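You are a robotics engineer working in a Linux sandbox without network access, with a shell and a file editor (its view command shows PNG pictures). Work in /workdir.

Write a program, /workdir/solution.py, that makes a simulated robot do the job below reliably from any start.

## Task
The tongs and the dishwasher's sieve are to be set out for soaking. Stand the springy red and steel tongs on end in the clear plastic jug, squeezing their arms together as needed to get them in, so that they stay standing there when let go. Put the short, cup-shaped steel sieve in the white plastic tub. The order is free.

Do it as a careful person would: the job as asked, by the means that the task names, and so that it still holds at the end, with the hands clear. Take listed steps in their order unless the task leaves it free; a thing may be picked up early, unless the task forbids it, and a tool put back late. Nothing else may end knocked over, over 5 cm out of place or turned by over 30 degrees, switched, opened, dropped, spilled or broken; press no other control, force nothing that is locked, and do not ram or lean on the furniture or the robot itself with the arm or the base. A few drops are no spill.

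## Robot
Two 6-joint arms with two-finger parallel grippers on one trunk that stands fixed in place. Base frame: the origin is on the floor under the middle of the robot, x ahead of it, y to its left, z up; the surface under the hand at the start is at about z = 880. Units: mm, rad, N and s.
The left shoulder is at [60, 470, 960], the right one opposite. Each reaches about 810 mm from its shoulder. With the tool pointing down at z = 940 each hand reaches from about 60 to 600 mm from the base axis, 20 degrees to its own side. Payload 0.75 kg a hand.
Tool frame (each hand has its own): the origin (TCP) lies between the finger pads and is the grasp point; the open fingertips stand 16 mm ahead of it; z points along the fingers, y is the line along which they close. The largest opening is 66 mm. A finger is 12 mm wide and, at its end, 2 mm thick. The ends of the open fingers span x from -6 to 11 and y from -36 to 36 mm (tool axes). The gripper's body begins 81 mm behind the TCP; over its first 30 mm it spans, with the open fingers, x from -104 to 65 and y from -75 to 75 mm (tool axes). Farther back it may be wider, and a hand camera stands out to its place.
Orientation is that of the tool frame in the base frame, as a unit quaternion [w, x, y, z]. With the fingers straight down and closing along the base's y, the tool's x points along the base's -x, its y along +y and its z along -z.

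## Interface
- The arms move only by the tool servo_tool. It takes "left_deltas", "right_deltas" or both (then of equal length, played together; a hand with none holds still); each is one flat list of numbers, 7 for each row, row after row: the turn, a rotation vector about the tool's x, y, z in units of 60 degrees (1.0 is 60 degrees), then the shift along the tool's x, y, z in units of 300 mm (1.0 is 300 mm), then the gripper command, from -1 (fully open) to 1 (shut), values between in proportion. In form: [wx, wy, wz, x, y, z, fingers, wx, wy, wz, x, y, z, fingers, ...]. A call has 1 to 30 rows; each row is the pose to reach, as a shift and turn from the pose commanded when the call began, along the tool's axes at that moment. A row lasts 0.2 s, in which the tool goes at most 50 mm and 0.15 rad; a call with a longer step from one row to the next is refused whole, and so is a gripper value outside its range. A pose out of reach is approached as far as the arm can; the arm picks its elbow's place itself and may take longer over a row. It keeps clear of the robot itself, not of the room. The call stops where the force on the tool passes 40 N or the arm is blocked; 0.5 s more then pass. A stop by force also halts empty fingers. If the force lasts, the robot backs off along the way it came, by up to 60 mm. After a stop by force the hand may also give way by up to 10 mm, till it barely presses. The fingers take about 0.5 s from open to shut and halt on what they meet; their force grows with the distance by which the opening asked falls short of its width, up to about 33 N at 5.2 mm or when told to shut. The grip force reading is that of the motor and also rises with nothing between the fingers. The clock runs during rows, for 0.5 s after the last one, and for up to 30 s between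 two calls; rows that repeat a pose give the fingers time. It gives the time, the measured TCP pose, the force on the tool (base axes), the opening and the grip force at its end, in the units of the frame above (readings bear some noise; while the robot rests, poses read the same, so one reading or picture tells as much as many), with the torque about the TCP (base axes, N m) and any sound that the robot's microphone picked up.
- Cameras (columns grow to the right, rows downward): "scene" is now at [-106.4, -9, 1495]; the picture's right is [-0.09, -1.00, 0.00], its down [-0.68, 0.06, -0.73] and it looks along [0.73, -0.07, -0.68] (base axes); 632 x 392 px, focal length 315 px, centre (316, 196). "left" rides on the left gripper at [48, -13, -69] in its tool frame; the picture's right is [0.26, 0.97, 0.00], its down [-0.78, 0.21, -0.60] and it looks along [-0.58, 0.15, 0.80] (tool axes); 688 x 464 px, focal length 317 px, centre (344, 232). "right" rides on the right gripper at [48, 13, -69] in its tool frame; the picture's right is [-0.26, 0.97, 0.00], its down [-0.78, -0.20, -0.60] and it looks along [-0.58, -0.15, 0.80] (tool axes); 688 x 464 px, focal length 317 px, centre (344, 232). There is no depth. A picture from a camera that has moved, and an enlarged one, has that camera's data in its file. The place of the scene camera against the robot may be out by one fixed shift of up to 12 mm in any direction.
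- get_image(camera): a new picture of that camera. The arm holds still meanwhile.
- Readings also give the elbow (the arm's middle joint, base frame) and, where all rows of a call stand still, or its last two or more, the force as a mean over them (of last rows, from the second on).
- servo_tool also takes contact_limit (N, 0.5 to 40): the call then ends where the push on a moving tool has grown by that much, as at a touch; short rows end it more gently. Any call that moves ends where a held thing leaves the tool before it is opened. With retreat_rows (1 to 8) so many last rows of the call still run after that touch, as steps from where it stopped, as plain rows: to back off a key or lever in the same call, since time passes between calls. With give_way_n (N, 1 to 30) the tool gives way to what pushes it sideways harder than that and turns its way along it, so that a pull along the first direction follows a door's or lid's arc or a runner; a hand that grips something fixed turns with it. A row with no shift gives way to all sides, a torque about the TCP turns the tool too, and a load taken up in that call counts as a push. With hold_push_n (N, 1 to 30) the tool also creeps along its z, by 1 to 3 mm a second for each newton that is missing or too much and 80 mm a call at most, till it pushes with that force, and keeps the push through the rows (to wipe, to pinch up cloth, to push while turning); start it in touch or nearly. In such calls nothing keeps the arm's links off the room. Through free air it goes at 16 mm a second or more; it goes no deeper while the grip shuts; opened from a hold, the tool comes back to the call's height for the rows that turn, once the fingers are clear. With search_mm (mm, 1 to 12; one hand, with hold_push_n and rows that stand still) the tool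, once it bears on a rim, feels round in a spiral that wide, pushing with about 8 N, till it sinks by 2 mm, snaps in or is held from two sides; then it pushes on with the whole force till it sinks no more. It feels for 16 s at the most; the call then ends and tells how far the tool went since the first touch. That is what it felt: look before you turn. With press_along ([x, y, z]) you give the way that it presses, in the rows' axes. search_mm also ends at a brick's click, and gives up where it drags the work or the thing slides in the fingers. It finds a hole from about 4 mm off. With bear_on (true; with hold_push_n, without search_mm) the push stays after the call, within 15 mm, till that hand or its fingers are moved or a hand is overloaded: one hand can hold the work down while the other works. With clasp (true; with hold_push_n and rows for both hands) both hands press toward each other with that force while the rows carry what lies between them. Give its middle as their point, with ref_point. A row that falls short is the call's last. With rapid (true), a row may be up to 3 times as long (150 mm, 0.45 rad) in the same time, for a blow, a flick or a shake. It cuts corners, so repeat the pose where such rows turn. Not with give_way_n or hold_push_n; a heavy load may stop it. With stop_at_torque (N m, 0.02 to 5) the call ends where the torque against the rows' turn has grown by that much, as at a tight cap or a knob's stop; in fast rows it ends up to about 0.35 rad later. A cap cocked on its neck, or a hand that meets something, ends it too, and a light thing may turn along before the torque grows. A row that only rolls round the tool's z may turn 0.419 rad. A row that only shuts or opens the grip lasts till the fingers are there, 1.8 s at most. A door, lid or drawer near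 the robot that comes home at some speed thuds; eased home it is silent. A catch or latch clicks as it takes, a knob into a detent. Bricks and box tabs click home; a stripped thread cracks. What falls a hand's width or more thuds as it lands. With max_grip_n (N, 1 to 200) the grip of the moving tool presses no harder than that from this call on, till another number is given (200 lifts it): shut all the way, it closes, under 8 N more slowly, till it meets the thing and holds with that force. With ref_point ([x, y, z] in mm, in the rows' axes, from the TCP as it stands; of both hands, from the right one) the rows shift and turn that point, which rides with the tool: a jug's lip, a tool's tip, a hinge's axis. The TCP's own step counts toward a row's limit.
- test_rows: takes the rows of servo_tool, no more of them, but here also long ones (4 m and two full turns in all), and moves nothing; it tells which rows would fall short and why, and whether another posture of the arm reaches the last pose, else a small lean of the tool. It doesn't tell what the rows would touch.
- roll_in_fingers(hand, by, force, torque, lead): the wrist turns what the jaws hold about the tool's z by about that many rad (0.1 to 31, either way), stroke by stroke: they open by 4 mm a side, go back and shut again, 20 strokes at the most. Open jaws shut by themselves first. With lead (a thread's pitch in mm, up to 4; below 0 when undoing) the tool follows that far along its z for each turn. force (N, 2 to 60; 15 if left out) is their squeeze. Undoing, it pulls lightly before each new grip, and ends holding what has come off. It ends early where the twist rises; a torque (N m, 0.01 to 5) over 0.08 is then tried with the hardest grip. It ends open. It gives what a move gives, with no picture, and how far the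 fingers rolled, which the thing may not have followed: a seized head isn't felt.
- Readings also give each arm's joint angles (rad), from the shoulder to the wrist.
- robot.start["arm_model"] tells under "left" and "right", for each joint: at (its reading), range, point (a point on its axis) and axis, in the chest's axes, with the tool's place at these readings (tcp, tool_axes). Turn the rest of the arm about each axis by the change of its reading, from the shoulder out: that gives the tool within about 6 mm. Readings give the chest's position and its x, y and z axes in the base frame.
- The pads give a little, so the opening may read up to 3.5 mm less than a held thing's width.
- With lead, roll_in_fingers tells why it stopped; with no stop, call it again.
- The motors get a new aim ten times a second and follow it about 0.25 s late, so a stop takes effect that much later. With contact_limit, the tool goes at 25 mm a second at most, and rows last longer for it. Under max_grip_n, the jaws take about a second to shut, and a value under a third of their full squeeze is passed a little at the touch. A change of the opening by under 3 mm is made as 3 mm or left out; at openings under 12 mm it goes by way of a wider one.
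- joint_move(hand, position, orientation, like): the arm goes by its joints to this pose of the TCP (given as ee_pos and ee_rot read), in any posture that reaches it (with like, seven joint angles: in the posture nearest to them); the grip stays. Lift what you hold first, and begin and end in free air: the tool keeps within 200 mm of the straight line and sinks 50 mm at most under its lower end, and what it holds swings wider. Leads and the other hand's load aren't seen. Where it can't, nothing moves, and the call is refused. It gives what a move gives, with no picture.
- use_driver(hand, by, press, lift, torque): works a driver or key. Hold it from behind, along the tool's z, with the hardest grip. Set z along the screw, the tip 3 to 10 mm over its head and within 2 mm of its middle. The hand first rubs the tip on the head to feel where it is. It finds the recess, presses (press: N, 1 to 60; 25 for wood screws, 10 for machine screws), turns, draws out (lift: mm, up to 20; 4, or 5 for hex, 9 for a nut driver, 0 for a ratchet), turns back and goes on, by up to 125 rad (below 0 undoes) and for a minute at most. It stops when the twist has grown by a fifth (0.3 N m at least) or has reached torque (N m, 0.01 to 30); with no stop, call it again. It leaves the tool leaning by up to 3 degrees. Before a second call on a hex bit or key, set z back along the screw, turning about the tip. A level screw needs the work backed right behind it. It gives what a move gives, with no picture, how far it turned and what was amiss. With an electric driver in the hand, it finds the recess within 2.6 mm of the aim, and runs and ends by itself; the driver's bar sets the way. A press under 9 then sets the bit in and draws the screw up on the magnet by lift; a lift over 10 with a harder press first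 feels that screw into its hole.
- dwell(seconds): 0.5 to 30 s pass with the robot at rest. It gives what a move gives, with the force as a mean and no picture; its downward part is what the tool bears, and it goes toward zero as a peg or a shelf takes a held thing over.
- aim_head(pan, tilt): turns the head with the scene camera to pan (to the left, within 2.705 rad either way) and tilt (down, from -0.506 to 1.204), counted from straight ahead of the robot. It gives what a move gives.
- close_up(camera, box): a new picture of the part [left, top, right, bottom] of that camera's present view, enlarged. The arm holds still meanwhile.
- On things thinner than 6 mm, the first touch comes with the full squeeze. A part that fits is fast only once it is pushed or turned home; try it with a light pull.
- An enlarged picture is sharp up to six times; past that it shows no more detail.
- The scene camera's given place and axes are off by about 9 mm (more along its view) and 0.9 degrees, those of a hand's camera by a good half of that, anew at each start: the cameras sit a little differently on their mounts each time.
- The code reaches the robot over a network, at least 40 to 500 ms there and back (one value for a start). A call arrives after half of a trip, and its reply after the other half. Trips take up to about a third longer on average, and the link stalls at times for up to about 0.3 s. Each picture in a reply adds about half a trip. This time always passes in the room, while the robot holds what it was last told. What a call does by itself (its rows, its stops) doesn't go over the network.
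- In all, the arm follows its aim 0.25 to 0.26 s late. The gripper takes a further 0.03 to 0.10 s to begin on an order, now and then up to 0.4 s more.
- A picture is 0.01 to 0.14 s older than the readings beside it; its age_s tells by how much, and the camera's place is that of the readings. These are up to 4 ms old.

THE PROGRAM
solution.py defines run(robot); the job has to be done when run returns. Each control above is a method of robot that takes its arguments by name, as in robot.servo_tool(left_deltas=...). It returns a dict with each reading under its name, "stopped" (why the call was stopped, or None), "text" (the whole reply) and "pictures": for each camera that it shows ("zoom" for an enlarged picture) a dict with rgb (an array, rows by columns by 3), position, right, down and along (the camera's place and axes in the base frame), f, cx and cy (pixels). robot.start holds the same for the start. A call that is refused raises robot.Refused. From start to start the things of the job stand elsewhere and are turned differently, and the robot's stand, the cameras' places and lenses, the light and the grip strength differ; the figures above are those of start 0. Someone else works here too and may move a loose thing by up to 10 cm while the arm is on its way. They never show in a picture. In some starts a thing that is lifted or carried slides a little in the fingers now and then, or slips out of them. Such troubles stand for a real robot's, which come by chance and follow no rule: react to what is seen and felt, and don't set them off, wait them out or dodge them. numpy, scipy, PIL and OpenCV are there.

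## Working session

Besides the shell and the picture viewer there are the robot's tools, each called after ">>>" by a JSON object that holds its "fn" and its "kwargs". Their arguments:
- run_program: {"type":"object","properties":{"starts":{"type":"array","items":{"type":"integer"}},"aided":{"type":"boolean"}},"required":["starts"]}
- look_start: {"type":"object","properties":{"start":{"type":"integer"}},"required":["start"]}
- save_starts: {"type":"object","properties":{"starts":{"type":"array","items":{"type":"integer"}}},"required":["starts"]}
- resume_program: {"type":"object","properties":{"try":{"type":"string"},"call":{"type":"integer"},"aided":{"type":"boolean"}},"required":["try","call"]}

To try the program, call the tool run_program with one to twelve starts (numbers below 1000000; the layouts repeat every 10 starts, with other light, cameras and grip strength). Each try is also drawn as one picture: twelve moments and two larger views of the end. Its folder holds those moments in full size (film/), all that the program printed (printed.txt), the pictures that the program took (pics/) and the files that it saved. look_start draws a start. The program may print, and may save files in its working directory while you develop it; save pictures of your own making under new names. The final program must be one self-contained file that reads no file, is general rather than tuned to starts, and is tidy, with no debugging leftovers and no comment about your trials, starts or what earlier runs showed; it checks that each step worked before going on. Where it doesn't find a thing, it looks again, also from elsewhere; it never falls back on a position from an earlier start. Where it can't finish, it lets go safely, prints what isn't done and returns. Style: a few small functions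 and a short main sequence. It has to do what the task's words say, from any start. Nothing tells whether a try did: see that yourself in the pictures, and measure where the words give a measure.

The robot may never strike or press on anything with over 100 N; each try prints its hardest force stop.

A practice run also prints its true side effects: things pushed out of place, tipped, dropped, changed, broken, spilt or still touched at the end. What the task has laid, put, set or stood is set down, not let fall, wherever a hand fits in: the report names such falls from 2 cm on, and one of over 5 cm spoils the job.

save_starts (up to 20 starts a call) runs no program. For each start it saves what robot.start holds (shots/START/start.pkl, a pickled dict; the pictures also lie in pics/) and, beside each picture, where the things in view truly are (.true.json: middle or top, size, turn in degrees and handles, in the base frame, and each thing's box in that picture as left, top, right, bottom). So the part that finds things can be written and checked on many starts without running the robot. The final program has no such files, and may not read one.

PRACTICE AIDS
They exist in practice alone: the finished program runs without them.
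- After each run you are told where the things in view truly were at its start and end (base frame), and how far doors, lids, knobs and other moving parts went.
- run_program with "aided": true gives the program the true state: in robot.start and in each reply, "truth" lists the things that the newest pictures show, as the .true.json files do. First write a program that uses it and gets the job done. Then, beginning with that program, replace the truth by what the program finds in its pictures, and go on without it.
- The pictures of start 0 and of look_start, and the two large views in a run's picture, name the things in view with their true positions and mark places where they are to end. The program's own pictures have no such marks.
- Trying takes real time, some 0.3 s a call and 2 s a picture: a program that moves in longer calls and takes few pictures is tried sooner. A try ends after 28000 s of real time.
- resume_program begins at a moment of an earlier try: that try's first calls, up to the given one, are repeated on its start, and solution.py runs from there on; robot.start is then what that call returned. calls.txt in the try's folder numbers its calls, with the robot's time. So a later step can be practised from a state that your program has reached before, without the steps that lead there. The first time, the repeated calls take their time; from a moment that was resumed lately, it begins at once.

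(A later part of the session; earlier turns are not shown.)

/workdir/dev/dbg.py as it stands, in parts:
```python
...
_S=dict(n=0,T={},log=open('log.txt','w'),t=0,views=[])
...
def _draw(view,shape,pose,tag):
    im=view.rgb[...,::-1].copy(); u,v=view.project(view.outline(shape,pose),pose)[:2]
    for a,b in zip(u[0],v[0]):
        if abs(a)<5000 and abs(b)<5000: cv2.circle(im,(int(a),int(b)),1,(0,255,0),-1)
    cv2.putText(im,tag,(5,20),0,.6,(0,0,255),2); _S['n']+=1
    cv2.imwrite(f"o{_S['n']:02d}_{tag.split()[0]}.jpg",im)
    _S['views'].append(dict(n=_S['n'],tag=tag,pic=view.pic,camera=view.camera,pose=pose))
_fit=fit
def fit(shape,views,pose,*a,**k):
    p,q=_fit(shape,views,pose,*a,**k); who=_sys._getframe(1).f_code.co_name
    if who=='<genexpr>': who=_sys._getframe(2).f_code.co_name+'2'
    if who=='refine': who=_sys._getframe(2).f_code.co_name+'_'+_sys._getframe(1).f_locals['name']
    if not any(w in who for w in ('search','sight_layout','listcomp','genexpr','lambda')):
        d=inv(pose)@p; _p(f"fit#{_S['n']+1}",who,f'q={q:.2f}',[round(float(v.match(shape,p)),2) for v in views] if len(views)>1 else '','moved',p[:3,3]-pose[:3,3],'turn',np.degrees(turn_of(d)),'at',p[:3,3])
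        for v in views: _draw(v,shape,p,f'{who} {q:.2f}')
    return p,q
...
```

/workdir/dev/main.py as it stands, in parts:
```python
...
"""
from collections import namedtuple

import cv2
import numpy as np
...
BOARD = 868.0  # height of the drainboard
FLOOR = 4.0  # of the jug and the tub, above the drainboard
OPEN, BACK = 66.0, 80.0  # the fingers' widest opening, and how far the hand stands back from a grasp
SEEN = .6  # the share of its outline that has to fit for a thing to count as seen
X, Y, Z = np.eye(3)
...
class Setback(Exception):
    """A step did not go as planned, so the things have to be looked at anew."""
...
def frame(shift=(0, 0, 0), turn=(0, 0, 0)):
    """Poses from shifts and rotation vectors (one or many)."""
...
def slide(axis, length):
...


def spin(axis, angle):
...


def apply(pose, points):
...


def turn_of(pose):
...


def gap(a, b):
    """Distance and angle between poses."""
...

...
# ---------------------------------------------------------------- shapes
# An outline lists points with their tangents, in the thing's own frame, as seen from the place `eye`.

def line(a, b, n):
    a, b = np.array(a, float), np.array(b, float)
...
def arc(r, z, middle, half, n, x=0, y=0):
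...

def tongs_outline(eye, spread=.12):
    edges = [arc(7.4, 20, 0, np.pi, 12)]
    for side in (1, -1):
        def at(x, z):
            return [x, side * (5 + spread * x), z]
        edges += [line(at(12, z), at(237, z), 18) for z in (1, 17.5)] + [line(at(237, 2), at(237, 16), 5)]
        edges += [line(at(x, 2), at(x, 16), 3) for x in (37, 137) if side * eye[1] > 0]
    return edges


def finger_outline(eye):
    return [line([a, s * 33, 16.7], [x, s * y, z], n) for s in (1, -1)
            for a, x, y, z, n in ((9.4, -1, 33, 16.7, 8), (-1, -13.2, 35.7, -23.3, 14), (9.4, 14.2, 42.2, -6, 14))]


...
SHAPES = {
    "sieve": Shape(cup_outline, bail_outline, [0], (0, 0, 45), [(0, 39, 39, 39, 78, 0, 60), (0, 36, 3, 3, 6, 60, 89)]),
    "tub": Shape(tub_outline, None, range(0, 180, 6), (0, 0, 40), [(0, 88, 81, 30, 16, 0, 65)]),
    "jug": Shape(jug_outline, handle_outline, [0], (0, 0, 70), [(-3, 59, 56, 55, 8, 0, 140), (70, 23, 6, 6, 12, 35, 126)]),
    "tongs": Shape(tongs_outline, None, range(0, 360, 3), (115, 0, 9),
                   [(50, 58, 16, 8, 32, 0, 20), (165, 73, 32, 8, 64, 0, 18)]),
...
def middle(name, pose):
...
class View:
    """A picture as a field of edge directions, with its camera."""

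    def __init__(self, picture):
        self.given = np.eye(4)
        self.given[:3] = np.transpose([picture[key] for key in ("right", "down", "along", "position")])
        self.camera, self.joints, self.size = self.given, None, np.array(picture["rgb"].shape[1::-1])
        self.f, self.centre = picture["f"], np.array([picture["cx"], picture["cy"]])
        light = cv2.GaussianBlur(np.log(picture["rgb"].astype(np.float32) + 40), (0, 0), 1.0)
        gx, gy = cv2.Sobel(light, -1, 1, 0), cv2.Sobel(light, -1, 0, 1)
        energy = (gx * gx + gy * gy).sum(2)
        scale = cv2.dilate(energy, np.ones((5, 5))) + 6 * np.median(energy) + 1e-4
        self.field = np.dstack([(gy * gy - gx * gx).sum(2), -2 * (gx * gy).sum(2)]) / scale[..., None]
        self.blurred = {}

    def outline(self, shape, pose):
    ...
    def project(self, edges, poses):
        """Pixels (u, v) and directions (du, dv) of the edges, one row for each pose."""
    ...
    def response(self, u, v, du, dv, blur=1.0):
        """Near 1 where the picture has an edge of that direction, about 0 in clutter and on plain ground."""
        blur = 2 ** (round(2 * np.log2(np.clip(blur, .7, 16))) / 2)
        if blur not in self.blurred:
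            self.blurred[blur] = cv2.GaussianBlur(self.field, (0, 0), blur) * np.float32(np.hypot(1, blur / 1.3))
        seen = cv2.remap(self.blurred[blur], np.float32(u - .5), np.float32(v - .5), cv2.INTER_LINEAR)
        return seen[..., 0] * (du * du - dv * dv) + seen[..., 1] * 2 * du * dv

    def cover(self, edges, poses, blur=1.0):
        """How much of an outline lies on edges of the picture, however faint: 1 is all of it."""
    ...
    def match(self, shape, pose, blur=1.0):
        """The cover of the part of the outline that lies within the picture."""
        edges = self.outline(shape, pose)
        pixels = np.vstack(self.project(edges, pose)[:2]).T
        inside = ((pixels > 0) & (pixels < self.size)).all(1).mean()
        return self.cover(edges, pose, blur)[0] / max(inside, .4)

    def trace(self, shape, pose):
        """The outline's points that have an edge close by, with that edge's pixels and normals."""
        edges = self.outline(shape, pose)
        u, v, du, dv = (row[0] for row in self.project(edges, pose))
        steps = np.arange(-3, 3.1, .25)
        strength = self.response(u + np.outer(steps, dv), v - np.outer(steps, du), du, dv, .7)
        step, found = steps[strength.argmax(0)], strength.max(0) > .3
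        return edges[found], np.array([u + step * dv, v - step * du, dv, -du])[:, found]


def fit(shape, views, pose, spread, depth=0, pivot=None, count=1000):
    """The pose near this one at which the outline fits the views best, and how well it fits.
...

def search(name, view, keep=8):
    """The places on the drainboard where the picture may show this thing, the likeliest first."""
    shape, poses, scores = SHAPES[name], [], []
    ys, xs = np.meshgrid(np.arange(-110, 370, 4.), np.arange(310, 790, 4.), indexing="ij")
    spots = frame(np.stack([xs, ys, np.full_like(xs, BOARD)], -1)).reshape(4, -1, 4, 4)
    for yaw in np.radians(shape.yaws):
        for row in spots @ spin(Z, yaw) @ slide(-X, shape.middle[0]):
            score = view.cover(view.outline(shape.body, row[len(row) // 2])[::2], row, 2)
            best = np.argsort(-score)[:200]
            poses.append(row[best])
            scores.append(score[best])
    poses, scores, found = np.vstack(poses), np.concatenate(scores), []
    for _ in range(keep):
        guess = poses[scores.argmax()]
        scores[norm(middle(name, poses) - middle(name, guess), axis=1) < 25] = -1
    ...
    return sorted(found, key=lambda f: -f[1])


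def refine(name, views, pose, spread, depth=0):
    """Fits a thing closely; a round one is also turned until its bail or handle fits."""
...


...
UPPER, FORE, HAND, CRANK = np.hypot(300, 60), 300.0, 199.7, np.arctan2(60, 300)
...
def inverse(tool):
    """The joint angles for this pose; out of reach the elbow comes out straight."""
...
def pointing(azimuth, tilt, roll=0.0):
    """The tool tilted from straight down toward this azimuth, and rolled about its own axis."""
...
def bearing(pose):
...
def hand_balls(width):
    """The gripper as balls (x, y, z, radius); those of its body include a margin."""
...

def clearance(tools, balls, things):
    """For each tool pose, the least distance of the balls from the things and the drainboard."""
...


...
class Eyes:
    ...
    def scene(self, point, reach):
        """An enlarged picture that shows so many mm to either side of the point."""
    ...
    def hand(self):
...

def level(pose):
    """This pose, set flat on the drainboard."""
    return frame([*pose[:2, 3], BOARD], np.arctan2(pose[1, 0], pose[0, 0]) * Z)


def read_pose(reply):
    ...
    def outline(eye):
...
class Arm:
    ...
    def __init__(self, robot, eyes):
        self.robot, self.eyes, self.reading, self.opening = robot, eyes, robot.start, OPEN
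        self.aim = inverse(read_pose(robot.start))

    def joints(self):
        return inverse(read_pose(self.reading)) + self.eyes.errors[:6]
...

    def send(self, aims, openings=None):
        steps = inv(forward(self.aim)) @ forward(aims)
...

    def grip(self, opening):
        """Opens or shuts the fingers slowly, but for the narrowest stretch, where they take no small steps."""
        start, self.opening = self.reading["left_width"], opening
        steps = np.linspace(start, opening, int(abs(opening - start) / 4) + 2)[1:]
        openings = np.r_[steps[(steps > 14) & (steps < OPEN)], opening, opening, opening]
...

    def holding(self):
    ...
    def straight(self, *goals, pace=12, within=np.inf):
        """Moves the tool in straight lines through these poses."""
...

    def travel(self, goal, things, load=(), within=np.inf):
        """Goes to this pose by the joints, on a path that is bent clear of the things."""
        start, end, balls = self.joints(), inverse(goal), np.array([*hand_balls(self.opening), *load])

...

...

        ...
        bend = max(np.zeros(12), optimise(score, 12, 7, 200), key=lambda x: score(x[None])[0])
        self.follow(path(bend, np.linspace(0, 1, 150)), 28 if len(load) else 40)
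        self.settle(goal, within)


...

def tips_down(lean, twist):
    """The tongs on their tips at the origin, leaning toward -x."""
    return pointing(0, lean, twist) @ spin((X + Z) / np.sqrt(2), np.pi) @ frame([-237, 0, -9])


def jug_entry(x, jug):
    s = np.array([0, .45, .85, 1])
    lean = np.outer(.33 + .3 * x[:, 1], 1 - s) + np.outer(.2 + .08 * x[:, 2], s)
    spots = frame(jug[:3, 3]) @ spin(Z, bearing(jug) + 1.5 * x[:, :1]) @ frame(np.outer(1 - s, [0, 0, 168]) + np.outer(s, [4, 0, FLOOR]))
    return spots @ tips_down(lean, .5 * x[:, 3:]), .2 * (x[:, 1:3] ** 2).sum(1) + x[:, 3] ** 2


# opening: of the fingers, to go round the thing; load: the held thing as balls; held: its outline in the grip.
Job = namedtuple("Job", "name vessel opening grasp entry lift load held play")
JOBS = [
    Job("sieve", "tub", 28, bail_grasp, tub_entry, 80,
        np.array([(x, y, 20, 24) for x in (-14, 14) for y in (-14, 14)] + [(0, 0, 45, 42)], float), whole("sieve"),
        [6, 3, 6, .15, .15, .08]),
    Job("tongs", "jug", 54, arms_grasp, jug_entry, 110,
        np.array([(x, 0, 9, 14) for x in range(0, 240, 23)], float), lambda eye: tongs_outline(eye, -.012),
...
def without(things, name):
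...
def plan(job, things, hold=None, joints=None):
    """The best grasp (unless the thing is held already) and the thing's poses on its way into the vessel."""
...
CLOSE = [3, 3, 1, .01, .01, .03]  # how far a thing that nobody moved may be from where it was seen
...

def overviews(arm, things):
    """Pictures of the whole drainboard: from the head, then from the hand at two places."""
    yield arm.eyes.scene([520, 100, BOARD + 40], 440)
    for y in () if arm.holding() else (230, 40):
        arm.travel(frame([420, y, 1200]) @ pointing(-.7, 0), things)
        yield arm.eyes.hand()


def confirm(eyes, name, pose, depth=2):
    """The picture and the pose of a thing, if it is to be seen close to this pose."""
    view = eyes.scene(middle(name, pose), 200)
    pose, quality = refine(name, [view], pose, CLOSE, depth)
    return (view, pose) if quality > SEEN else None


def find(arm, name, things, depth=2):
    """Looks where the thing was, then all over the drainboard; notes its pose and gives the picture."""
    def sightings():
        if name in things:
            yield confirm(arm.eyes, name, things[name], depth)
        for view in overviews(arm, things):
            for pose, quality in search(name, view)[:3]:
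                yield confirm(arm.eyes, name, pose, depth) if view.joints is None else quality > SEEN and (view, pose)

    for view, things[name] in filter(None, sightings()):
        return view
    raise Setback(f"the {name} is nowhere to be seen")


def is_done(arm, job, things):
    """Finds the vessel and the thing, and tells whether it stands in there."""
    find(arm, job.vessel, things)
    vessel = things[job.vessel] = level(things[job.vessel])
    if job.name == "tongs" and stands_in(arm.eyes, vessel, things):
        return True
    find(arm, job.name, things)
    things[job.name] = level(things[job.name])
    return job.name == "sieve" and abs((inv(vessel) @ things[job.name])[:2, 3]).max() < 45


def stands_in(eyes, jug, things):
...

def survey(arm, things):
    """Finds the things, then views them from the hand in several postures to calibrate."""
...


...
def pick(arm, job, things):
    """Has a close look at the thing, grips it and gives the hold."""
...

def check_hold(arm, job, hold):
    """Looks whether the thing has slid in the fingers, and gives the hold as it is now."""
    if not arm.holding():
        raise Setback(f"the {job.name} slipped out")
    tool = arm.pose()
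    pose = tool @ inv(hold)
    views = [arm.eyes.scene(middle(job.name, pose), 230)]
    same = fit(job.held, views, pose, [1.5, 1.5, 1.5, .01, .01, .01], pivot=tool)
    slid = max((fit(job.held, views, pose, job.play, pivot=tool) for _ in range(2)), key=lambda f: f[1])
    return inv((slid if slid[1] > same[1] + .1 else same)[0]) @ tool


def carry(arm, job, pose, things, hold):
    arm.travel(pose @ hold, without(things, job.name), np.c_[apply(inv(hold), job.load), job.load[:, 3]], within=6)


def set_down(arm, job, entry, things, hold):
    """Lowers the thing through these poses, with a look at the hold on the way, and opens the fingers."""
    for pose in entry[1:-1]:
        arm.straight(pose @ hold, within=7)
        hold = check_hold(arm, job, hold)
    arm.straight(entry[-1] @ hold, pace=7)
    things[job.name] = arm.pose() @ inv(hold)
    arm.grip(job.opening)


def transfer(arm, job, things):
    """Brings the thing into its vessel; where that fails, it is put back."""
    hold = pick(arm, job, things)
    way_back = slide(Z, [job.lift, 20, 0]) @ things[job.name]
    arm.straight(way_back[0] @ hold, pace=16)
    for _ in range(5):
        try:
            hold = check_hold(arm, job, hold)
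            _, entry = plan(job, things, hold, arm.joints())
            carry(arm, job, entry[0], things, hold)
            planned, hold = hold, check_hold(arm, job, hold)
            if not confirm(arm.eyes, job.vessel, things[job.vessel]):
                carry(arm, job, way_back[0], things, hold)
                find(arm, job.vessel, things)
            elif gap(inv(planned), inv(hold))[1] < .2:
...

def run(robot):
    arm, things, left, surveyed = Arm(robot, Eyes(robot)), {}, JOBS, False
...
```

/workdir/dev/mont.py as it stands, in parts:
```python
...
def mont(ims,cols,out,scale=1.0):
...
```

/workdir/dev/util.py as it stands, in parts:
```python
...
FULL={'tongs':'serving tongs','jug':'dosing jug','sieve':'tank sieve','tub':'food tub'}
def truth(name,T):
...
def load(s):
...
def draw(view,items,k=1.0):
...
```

```bash
cd /workdir/dev; python3 - <<'E'
s=open('main.py').read()
def rep(a,b):
    global s
    assert s.count(a)==1,(a,s.count(a)); s=s.replace(a,b)
def between(a,b,new):
    global s
    i=s.index(a); j=s.index(b,i) if b else len(s); s=s[:i]+new+s[j:]
rep("SEEN = .6  # the share of its outline that has to fit for a thing to count as seen","SEEN, SURE = .5, .75  # shares of its outline that fit, where a thing counts as seen and as surely seen")
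rep("as seen from the place `eye`.\n","as seen from the place `eye`.\n# A point with no tangent stands for a spot of red.\n")
between('def tongs_outline(','def finger_outline(','''def tongs_outline(eye, spread=.12):
    edges = [arc(7.4, 20, 0, np.pi, 12)]
    for side in (1, -1):
        def at(x, z, out=0):
            return [x, side * (5 + spread * x + out), z]
        edges += [line(at(12, z), at(237, z), 18) for z in (1, 17.5)] + [line(at(237, 2), at(237, 16), 5)]
        if (side > 0) == (eye[1] > 0):
            edges += [line(at(x, 2, 2), at(x, 16, 2), 3) for x in (37, 137)]
            edges += [line(at(40, z, 2), at(134, z, 2), 15) * [1, 1, 1, 0, 0, 0] for z in (6, 9.5, 13)]
    return edges


''')
rep('''    """A picture as a field of edge directions, with its camera."""''','''    """A picture as a field of edge directions and of redness, with its camera."""''')
rep('''        self.field = np.dstack([(gy * gy - gx * gx).sum(2), -2 * (gx * gy).sum(2)]) / scale[..., None]
        self.blurred = {}
''','''        red = light[..., 0] - light[..., 1]
        red = np.clip(2 * (red - np.median(red) - .1), 0, .4)
        self.field = np.dstack([(gy * gy - gx * gx).sum(2) / scale, -2 * (gx * gy).sum(2) / scale, red])
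        self.clear, self.blurred = np.ones_like(red), {}

    def shade(self, balls):
        """Leaves out the parts of the picture that these balls hide."""
        for (x, y, z), r in zip(apply(inv(self.camera), balls), balls[:, 3] + 4):
            cv2.circle(self.clear, np.int32(self.centre + self.f * np.array([x, y]) / z).tolist(), int(self.f * r / z), 0, -1)
        self.field *= self.clear[..., None]
        return self
''')
rep('''        return seen[..., 0] * (du * du - dv * dv) + seen[..., 1] * 2 * du * dv''','''        return seen[..., 0] * (du * du - dv * dv) + seen[..., 1] * 2 * du * dv + seen[..., 2] * (1 - du * du - dv * dv)''')
between('''        """The cover of the part''','    def trace(','''        """The cover of the part of the outline that is in plain view."""
        edges = self.outline(shape, pose)
        shown = cv2.remap(self.clear, *np.float32(self.project(edges, pose)[:2]), cv2.INTER_NEAREST).mean()
        return self.cover(edges, pose, blur)[0] / max(shown, .4)

''')
between('def search(','def refine(','''def lying(name):
    """Rows of like poses of a thing that lies flat, all over the drainboard."""
    ys, xs = np.meshgrid(np.arange(-110, 370, 4.), np.arange(310, 790, 4.), indexing="ij")
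    spots = frame(np.stack([xs, ys, np.full_like(xs, BOARD)], -1)).reshape(4, -1, 4, 4)
    for yaw in np.radians(SHAPES[name].yaws):
        yield from spots @ (spin(Z, yaw) @ slide(-X, SHAPES[name].middle[0]))


def tips_down(lean, twist):
    """The tongs on their tips at the origin, leaning toward -x."""
    return pointing(0, lean, twist) @ spin((X + Z) / np.sqrt(2), np.pi) @ frame([-237, 0, -9])


def standing(jug):
    """Rows of like poses of the tongs as they may lean in the jug."""
    grid = np.meshgrid(np.arange(0, .3, .075), np.arange(.15, .47, .04), [-6, 0, 6], [-8, 0, 8])
    turn, lean, x, y = (values.ravel() for values in grid)
    for twist in np.arange(0, 6.3, .35):
        row = spin(Z, turn) @ frame(np.c_[140 * np.tan(lean) - 42 + x, y, FLOOR + 9 * lean]) @ tips_down(lean, twist)
        yield from frame(jug[:3, 3]) @ spin(Z, np.arange(0, 6.3, .3)[:, None]) @ row


def search(name, view, rows, keep=8):
    """Those of the poses at which the picture may show this thing, fitted, the likeliest first."""
    shape, poses, scores, found = SHAPES[name], [], [], []
    for row in rows:
        score = view.cover(view.outline(shape.body, row[len(row) // 2])[::2], row, 2)
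        best = np.argsort(-score)[:200]
        poses.append(row[best])
        scores.append(score[best])
    poses, scores = np.vstack(poses), np.concatenate(scores)
    for _ in range(keep):
        guess = poses[scores.argmax()]
        scores[norm(middle(name, poses) - middle(name, guess), axis=1) < 20] = -1
        tip = .005 if is_flat(guess) else .04
        found.append(fit(shape.body, [view], guess, [4, 4, 1, 2 * tip, tip, 0 if shape.extra else .03], 15, count=400))
    return sorted(found, key=lambda f: -f[1])


''')
between('def tips_down(lean, twist):\n    """The tongs on their tips at the origin, leaning toward -x."""\n    return pointing(0, lean, twist) @ spin((X + Z) / np.sqrt(2), np.pi) @ frame([-237, 0, -9])\n\n\ndef jug_entry','# opening:','''def jug_entry(x, jug):
    s, first, last = np.array([0, .45, .85, 1]), .35 + .33 * x[:, 1], .27 + .15 * x[:, 2]
    beyond = np.maximum(140 * np.tan(last) - 36, 4)
    spots = slide(X, np.outer(beyond, s)) @ slide(Z, 168 * (1 - s) + FLOOR * s)
    spots = frame(jug[:3, 3]) @ spin(Z, bearing(jug) + 1.5 * x[:, :1]) @ spots
    cost = (first - .2) ** 2 + 3 * (last - .25) ** 2 + x[:, 3] ** 2
    return spots @ tips_down(np.outer(first, 1 - s) + np.outer(last, s), .5 * x[:, 3:]), cost


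''')
rep('''def level(pose):
    """This pose, set flat on the drainboard."""
    return frame([*pose[:2, 3], BOARD], np.arctan2(pose[1, 0], pose[0, 0]) * Z)
''','''def is_flat(pose):
    return pose[2, 2] > .995 and pose[2, 3] < BOARD + 30


def level(pose):
    """This pose, set flat on the drainboard."""
    return frame([*pose[:2, 3], BOARD], np.arctan2(pose[1, 0], pose[0, 0]) * Z)
''')
rep('''        self.aim = inverse(read_pose(robot.start))
''','''        self.aim = inverse(read_pose(robot.start))
        self.load = np.zeros((0, 4))  # what it holds, as balls in the tool's frame
''')
rep('''    def send(self, aims''','''    def look(self, point, reach, load=True):
        """The scene camera's picture round this point, but for what the arm hides, and its load."""
        balls, tool = np.vstack([hand_balls(self.reading["left_width"]), self.load[:None if load else 0]]), self.pose()
        forearm = np.linspace(tool[:3, 3] - HAND * tool[:3, 2], self.reading["left_elbow"], 8)
        return self.eyes.scene(point, reach).shade(np.r_[carried(tool, balls), np.c_[forearm, np.full(8, 40)]])

    def send(self, aims''')
rep("def travel(self, goal, things, load=(), within=np.inf):","def travel(self, goal, things, within=np.inf):")
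rep("np.array([*hand_balls(self.opening), *load])","np.vstack([hand_balls(self.opening), self.load])")
rep("28 if len(load) else 40","28 if len(self.load) else 40")
rep("        start, self.opening = self.reading[\"left_width\"], opening\n","        start, self.opening, self.load = self.reading[\"left_width\"], opening, self.load[:0]\n")
rep('''def clearance(''','''def carried(pose, balls):
    return np.c_[apply(pose, balls), balls[:, 3]]


def clearance(''')
between('def overviews(','def survey(','''def overviews(arm, things):
    """Pictures of the whole drainboard: from the head, then from the hand at two places."""
    yield arm.look([540, 100, BOARD + 70], 480)
    for y in () if arm.holding() else (230, 40):
        arm.travel(frame([400, y, 1230]) @ pointing(-.7, 0), things)
        yield arm.eyes.hand()


def inspect(arm, name, pose, depth):
    """How well the thing fits an enlarged picture near this pose, with the pose found and the picture."""
    view = arm.look(middle(name, pose), 200 if name != "tongs" else 240)
    pose, quality = refine(name, [view], pose, CLOSE if is_flat(pose) else [3, 3, 3, .08, .03, .03], depth)
    return quality, pose, view


def find(arm, name, things, depth=2):
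    """Looks where the thing was and, if in doubt, everywhere; notes its pose and gives the picture."""
    found = [inspect(arm, name, things[name], depth) if name in things else (0, None, None)]
    for view in overviews(arm, things) if found[0][0] < SURE else ():
        rows = chain(lying(name), standing(things["jug"]) if name == "tongs" else ())
        for pose, quality in search(name, view, rows)[:3]:
            found.append(inspect(arm, name, pose, depth) if view.joints is None else (quality - .15, pose, view))
        if max(f[0] for f in found) > SEEN:
            break
    quality, pose, view = max(found, key=lambda f: f[0])
    if quality < SEEN:
        raise Setback(f"the {name} is nowhere to be seen")
    things[name] = pose
    return view


def is_done(arm, job, things):
    """Finds the vessel and the thing, and tells whether its foot is down in there."""
    for name in (job.vessel, job.name):
        find(arm, name, things)
        things[name] = level(things[name]) if is_flat(things[name]) else things[name]
    x, y, z = apply(inv(things[job.vessel]) @ things[job.name], job.foot)[0]
    return np.hypot(x, y) < 50 and z < 45


''')
rep("from collections import namedtuple\n","from collections import namedtuple\nfrom itertools import chain\n")
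rep("entry lift load held play","entry lift foot load held play")
rep("tub_entry, 80,","tub_entry, 80, np.array([[0, 0, 0]]),")
rep("jug_entry, 110,","jug_entry, 110, np.array([[237, 0, 9]]),")
between('def check_hold(','def run(','''def check_hold(arm, job, hold):
    """Looks whether the thing has slid in the fingers, and gives the hold as it is now."""
    if not arm.holding():
        raise Setback(f"the {job.name} slipped out")
    tool = arm.pose()
    pose = tool @ inv(hold)
    views = [arm.look(middle(job.name, pose), 230, load=False)]
    same = fit(job.held, views, pose, [2.5, 2.5, 2.5, .01, .01, .01], pivot=tool)
    if same[1] < SURE:
        slid = max((fit(job.held, views, pose, job.play, pivot=tool) for _ in range(3)), key=lambda f: f[1])
        same = slid if slid[1] > max(same[1] + .15, SEEN) else same
    hold = inv(same[0]) @ tool if same[1] > SEEN else hold
    arm.load = carried(inv(hold), job.load)
    return hold


def lower(arm, job, things, hold):
    """Carries the thing over its vessel and down into it, looking at both on the way; gives the last hold."""
    vessel, entry = things[job.vessel], plan(job, things, hold, arm.joints())[1]
    arm.travel(entry[0] @ hold, without(things, job.name))
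    for pose in entry[:-1]:
        arm.straight(pose @ hold, within=7)
        planned, hold = hold, check_hold(arm, job, hold)
        find(arm, job.vessel, things)
        if gap(vessel, things[job.vessel])[0] > 12:
            raise Setback(f"the {job.vessel} has moved")
        if gap(planned, hold)[1] > .25:
            raise Setback(f"the {job.name} has turned in the fingers")
        if norm(apply(inv(hold), job.foot) - apply(inv(planned), job.foot)) > 12:
            arm.straight(pose @ hold, within=7)
    arm.straight(entry[-1] @ hold, pace=7)
    return hold


def put_back(arm, job, things, first, hold):
    """Sets the thing down where it lay, so that it turns on its foot back into the first hold."""
    tool = things[job.name] @ first
    slid = inv(hold) @ first
    s = np.linspace(1, 0, 5)[:, None]
    feet = apply(tool @ frame(s * slid[:3, 3], s * turn_of(slid)) @ inv(first), job.foot)[:, 0]
    way = frame(feet[-1] - feet) @ tool
    arm.travel(slide(Z, 50) @ way[0], without(things, job.name))
    arm.straight(*way)
    arm.grip(job.opening)


def transfer(arm, job, things):
    """Brings the thing into its vessel; where that keeps failing, it is put back."""
    first = hold = pick(arm, job, things)
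    arm.straight(slide(Z, job.lift) @ arm.pose(), pace=16)
    for _ in range(4):
        hold = check_hold(arm, job, hold)
        try:
            hold = lower(arm, job, things, hold)
            things[job.name] = arm.pose() @ inv(hold)
            return arm.grip(job.opening)
        except Setback as trouble:
            if not arm.holding():
                raise
            print(trouble)
            low = BOARD + SHAPES[job.vessel].solids[0][-1] + 15 - apply(arm.pose() @ inv(hold), job.foot)[0, 2]
            arm.straight(slide(Z, max(low, 0)) @ arm.pose())
    put_back(arm, job, things, first, check_hold(arm, job, hold))


''')
open('main.py','w').write(s)
d=open('dbg.py').read()
d=d.replace("    im=view.rgb[...,::-1].copy();","    im=(view.rgb[...,::-1]*(.6+.4*view.clear[...,None])).astype(np.uint8).copy();")
d=d.replace("camera=view.camera,pose=pose)","camera=view.camera,pose=pose,clear=view.clear.astype(bool),T=dict(_S['T']))")
d=d.replace("    if who=='refine': who=_sys._getframe(2).f_code.co_name+'_'+","    if who=='refine': who='confirm_'+")
open('dbg.py','w').write(d)
E
cat > t_st.py <<'E'
from main import *
from util import *
import time,sys
ims=[]
for s in (10,11,14,15,16,17,19):
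    V=pickle.load(open(f'../runs/008_start{s}/views.pkl','rb'))
    k=[i for i,v in enumerate(V) if v['tag'].startswith('stands')]
    for i in (k[0],k[-1]):
        jug=[v for v in V[:i] if 'jug' in v['tag']][-1]['pose']
        v=View(V[i]['pic']); v.camera=V[i]['camera']; t0=time.time()
        F=search('tongs',v,standing(level(jug))); p,q=F[0]; p,q2=refine('tongs',[v],p,[3,3,3,.08,.03,.03],2)
        print(s,i,[round(f[1],2) for f in F[:3]],'%.2f'%q2,'foot',apply(inv(level(jug))@p,np.array([[237,0,9]]))[0],'lean %.0f'%np.degrees(np.arccos(-p[2,0])),'%.1fs'%(time.time()-t0))
        v.rgb=V[i]['pic']['rgb']
        if i==k[-1] and q2>.5: ims.append(draw(v,[(v.outline(tongs_outline,p),p,(0,255,0))])[:,150:480])
mont(ims,5,'a.png')
for s in range(10):
    S,T=load(s); v=View(S[1]['pic']); F=search('tongs',v,lying('tongs')); tr=middle('tongs',truth('tongs',T))
    z=View([x for x in S if x['tag']==FULL['tongs']][0]['pic'])
    print(s,'%.2f'%F[0][1],'%.2f'%max([0]+[f[1] for f in F if norm(middle('tongs',f[0])-tr)>60]),'%.2f'%refine('tongs',[z],F[0][0],CLOSE,12)[1],end=' | ')
E
OMP_NUM_THREADS=1 python3 t_st.py
```

```text
10 7 [np.float64(0.27), np.float64(0.22), np.float64(0.21)] 0.27 foot [-46.1   7.9  11.1] lean 28 1.1s
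10 73 [np.float64(0.27), np.float64(0.26), np.float64(0.25)] 0.27 foot [-5.   0.8  3.3] lean 21 1.1s
11 7 [np.float64(0.36), np.float64(0.31), np.float64(0.3)] 0.44 foot [20.8 26.2  3.7] lean 8 1.0s
11 48 [np.float64(0.36), np.float64(0.3), np.float64(0.29)] 0.36 foot [ 6.1 20.9  2.4] lean 10 1.0s
14 7 [np.float64(0.35), np.float64(0.3), np.float64(0.24)] 0.35 foot [-10.5  16.3   3.6] lean 19 1.0s
14 72 [np.float64(0.79), np.float64(0.56), np.float64(0.37)] 0.79 foot [-8.7  2.1 17.5] lean 25 1.0s
15 7 [np.float64(0.31), np.float64(0.3), np.float64(0.28)] 0.31 foot [-13.3   4.7   8.8] lean 14 0.9s
15 71 [np.float64(0.89), np.float64(0.61), np.float64(0.42)] 0.87 foot [-13.8 -30.4 -10.2] lean 22 0.7s
16 7 [np.float64(0.4), np.float64(0.37), np.float64(0.28)] 0.41 foot [34.8 -8.   7.5] lean 5 0.6s
16 35 [np.float64(0.4), np.float64(0.36), np.float64(0.27)] 0.41 foot [35.2 -6.7  5.1] lean 5 0.8s
17 7 [np.float64(0.37), np.float64(0.33), np.float64(0.29)] 0.39 foot [-15.7  42.2   1.6] lean 6 1.0s
17 148 [np.float64(0.9), np.float64(0.82), np.float64(0.5)] 0.90 foot [ 9.4 25.7  6.4] lean 22 1.1s
19 8 [np.float64(0.24), np.float64(0.2), np.float64(0.2)] 0.24 foot [ -5.  -18.7   2.7] lean 11 0.9s
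19 64 [np.float64(0.91), np.float64(0.81), np.float64(0.49)] 0.91 foot [ 11.8  32.6 -13.4] lean 22 0.9s
0 0.88 0.61 0.94 | 1 0.88 0.46 0.94 | 2 0.89 0.70 0.94 | 3 0.87 0.46 0.94 | 4 0.88 0.53 0.94 | 5 0.88 0.61 0.94 | 6 0.89 0.58 0.95 | 7 0.88 0.64 0.94 | 8 0.88 0.53 0.96 | 9 0.90 0.71 0.96 | 
```

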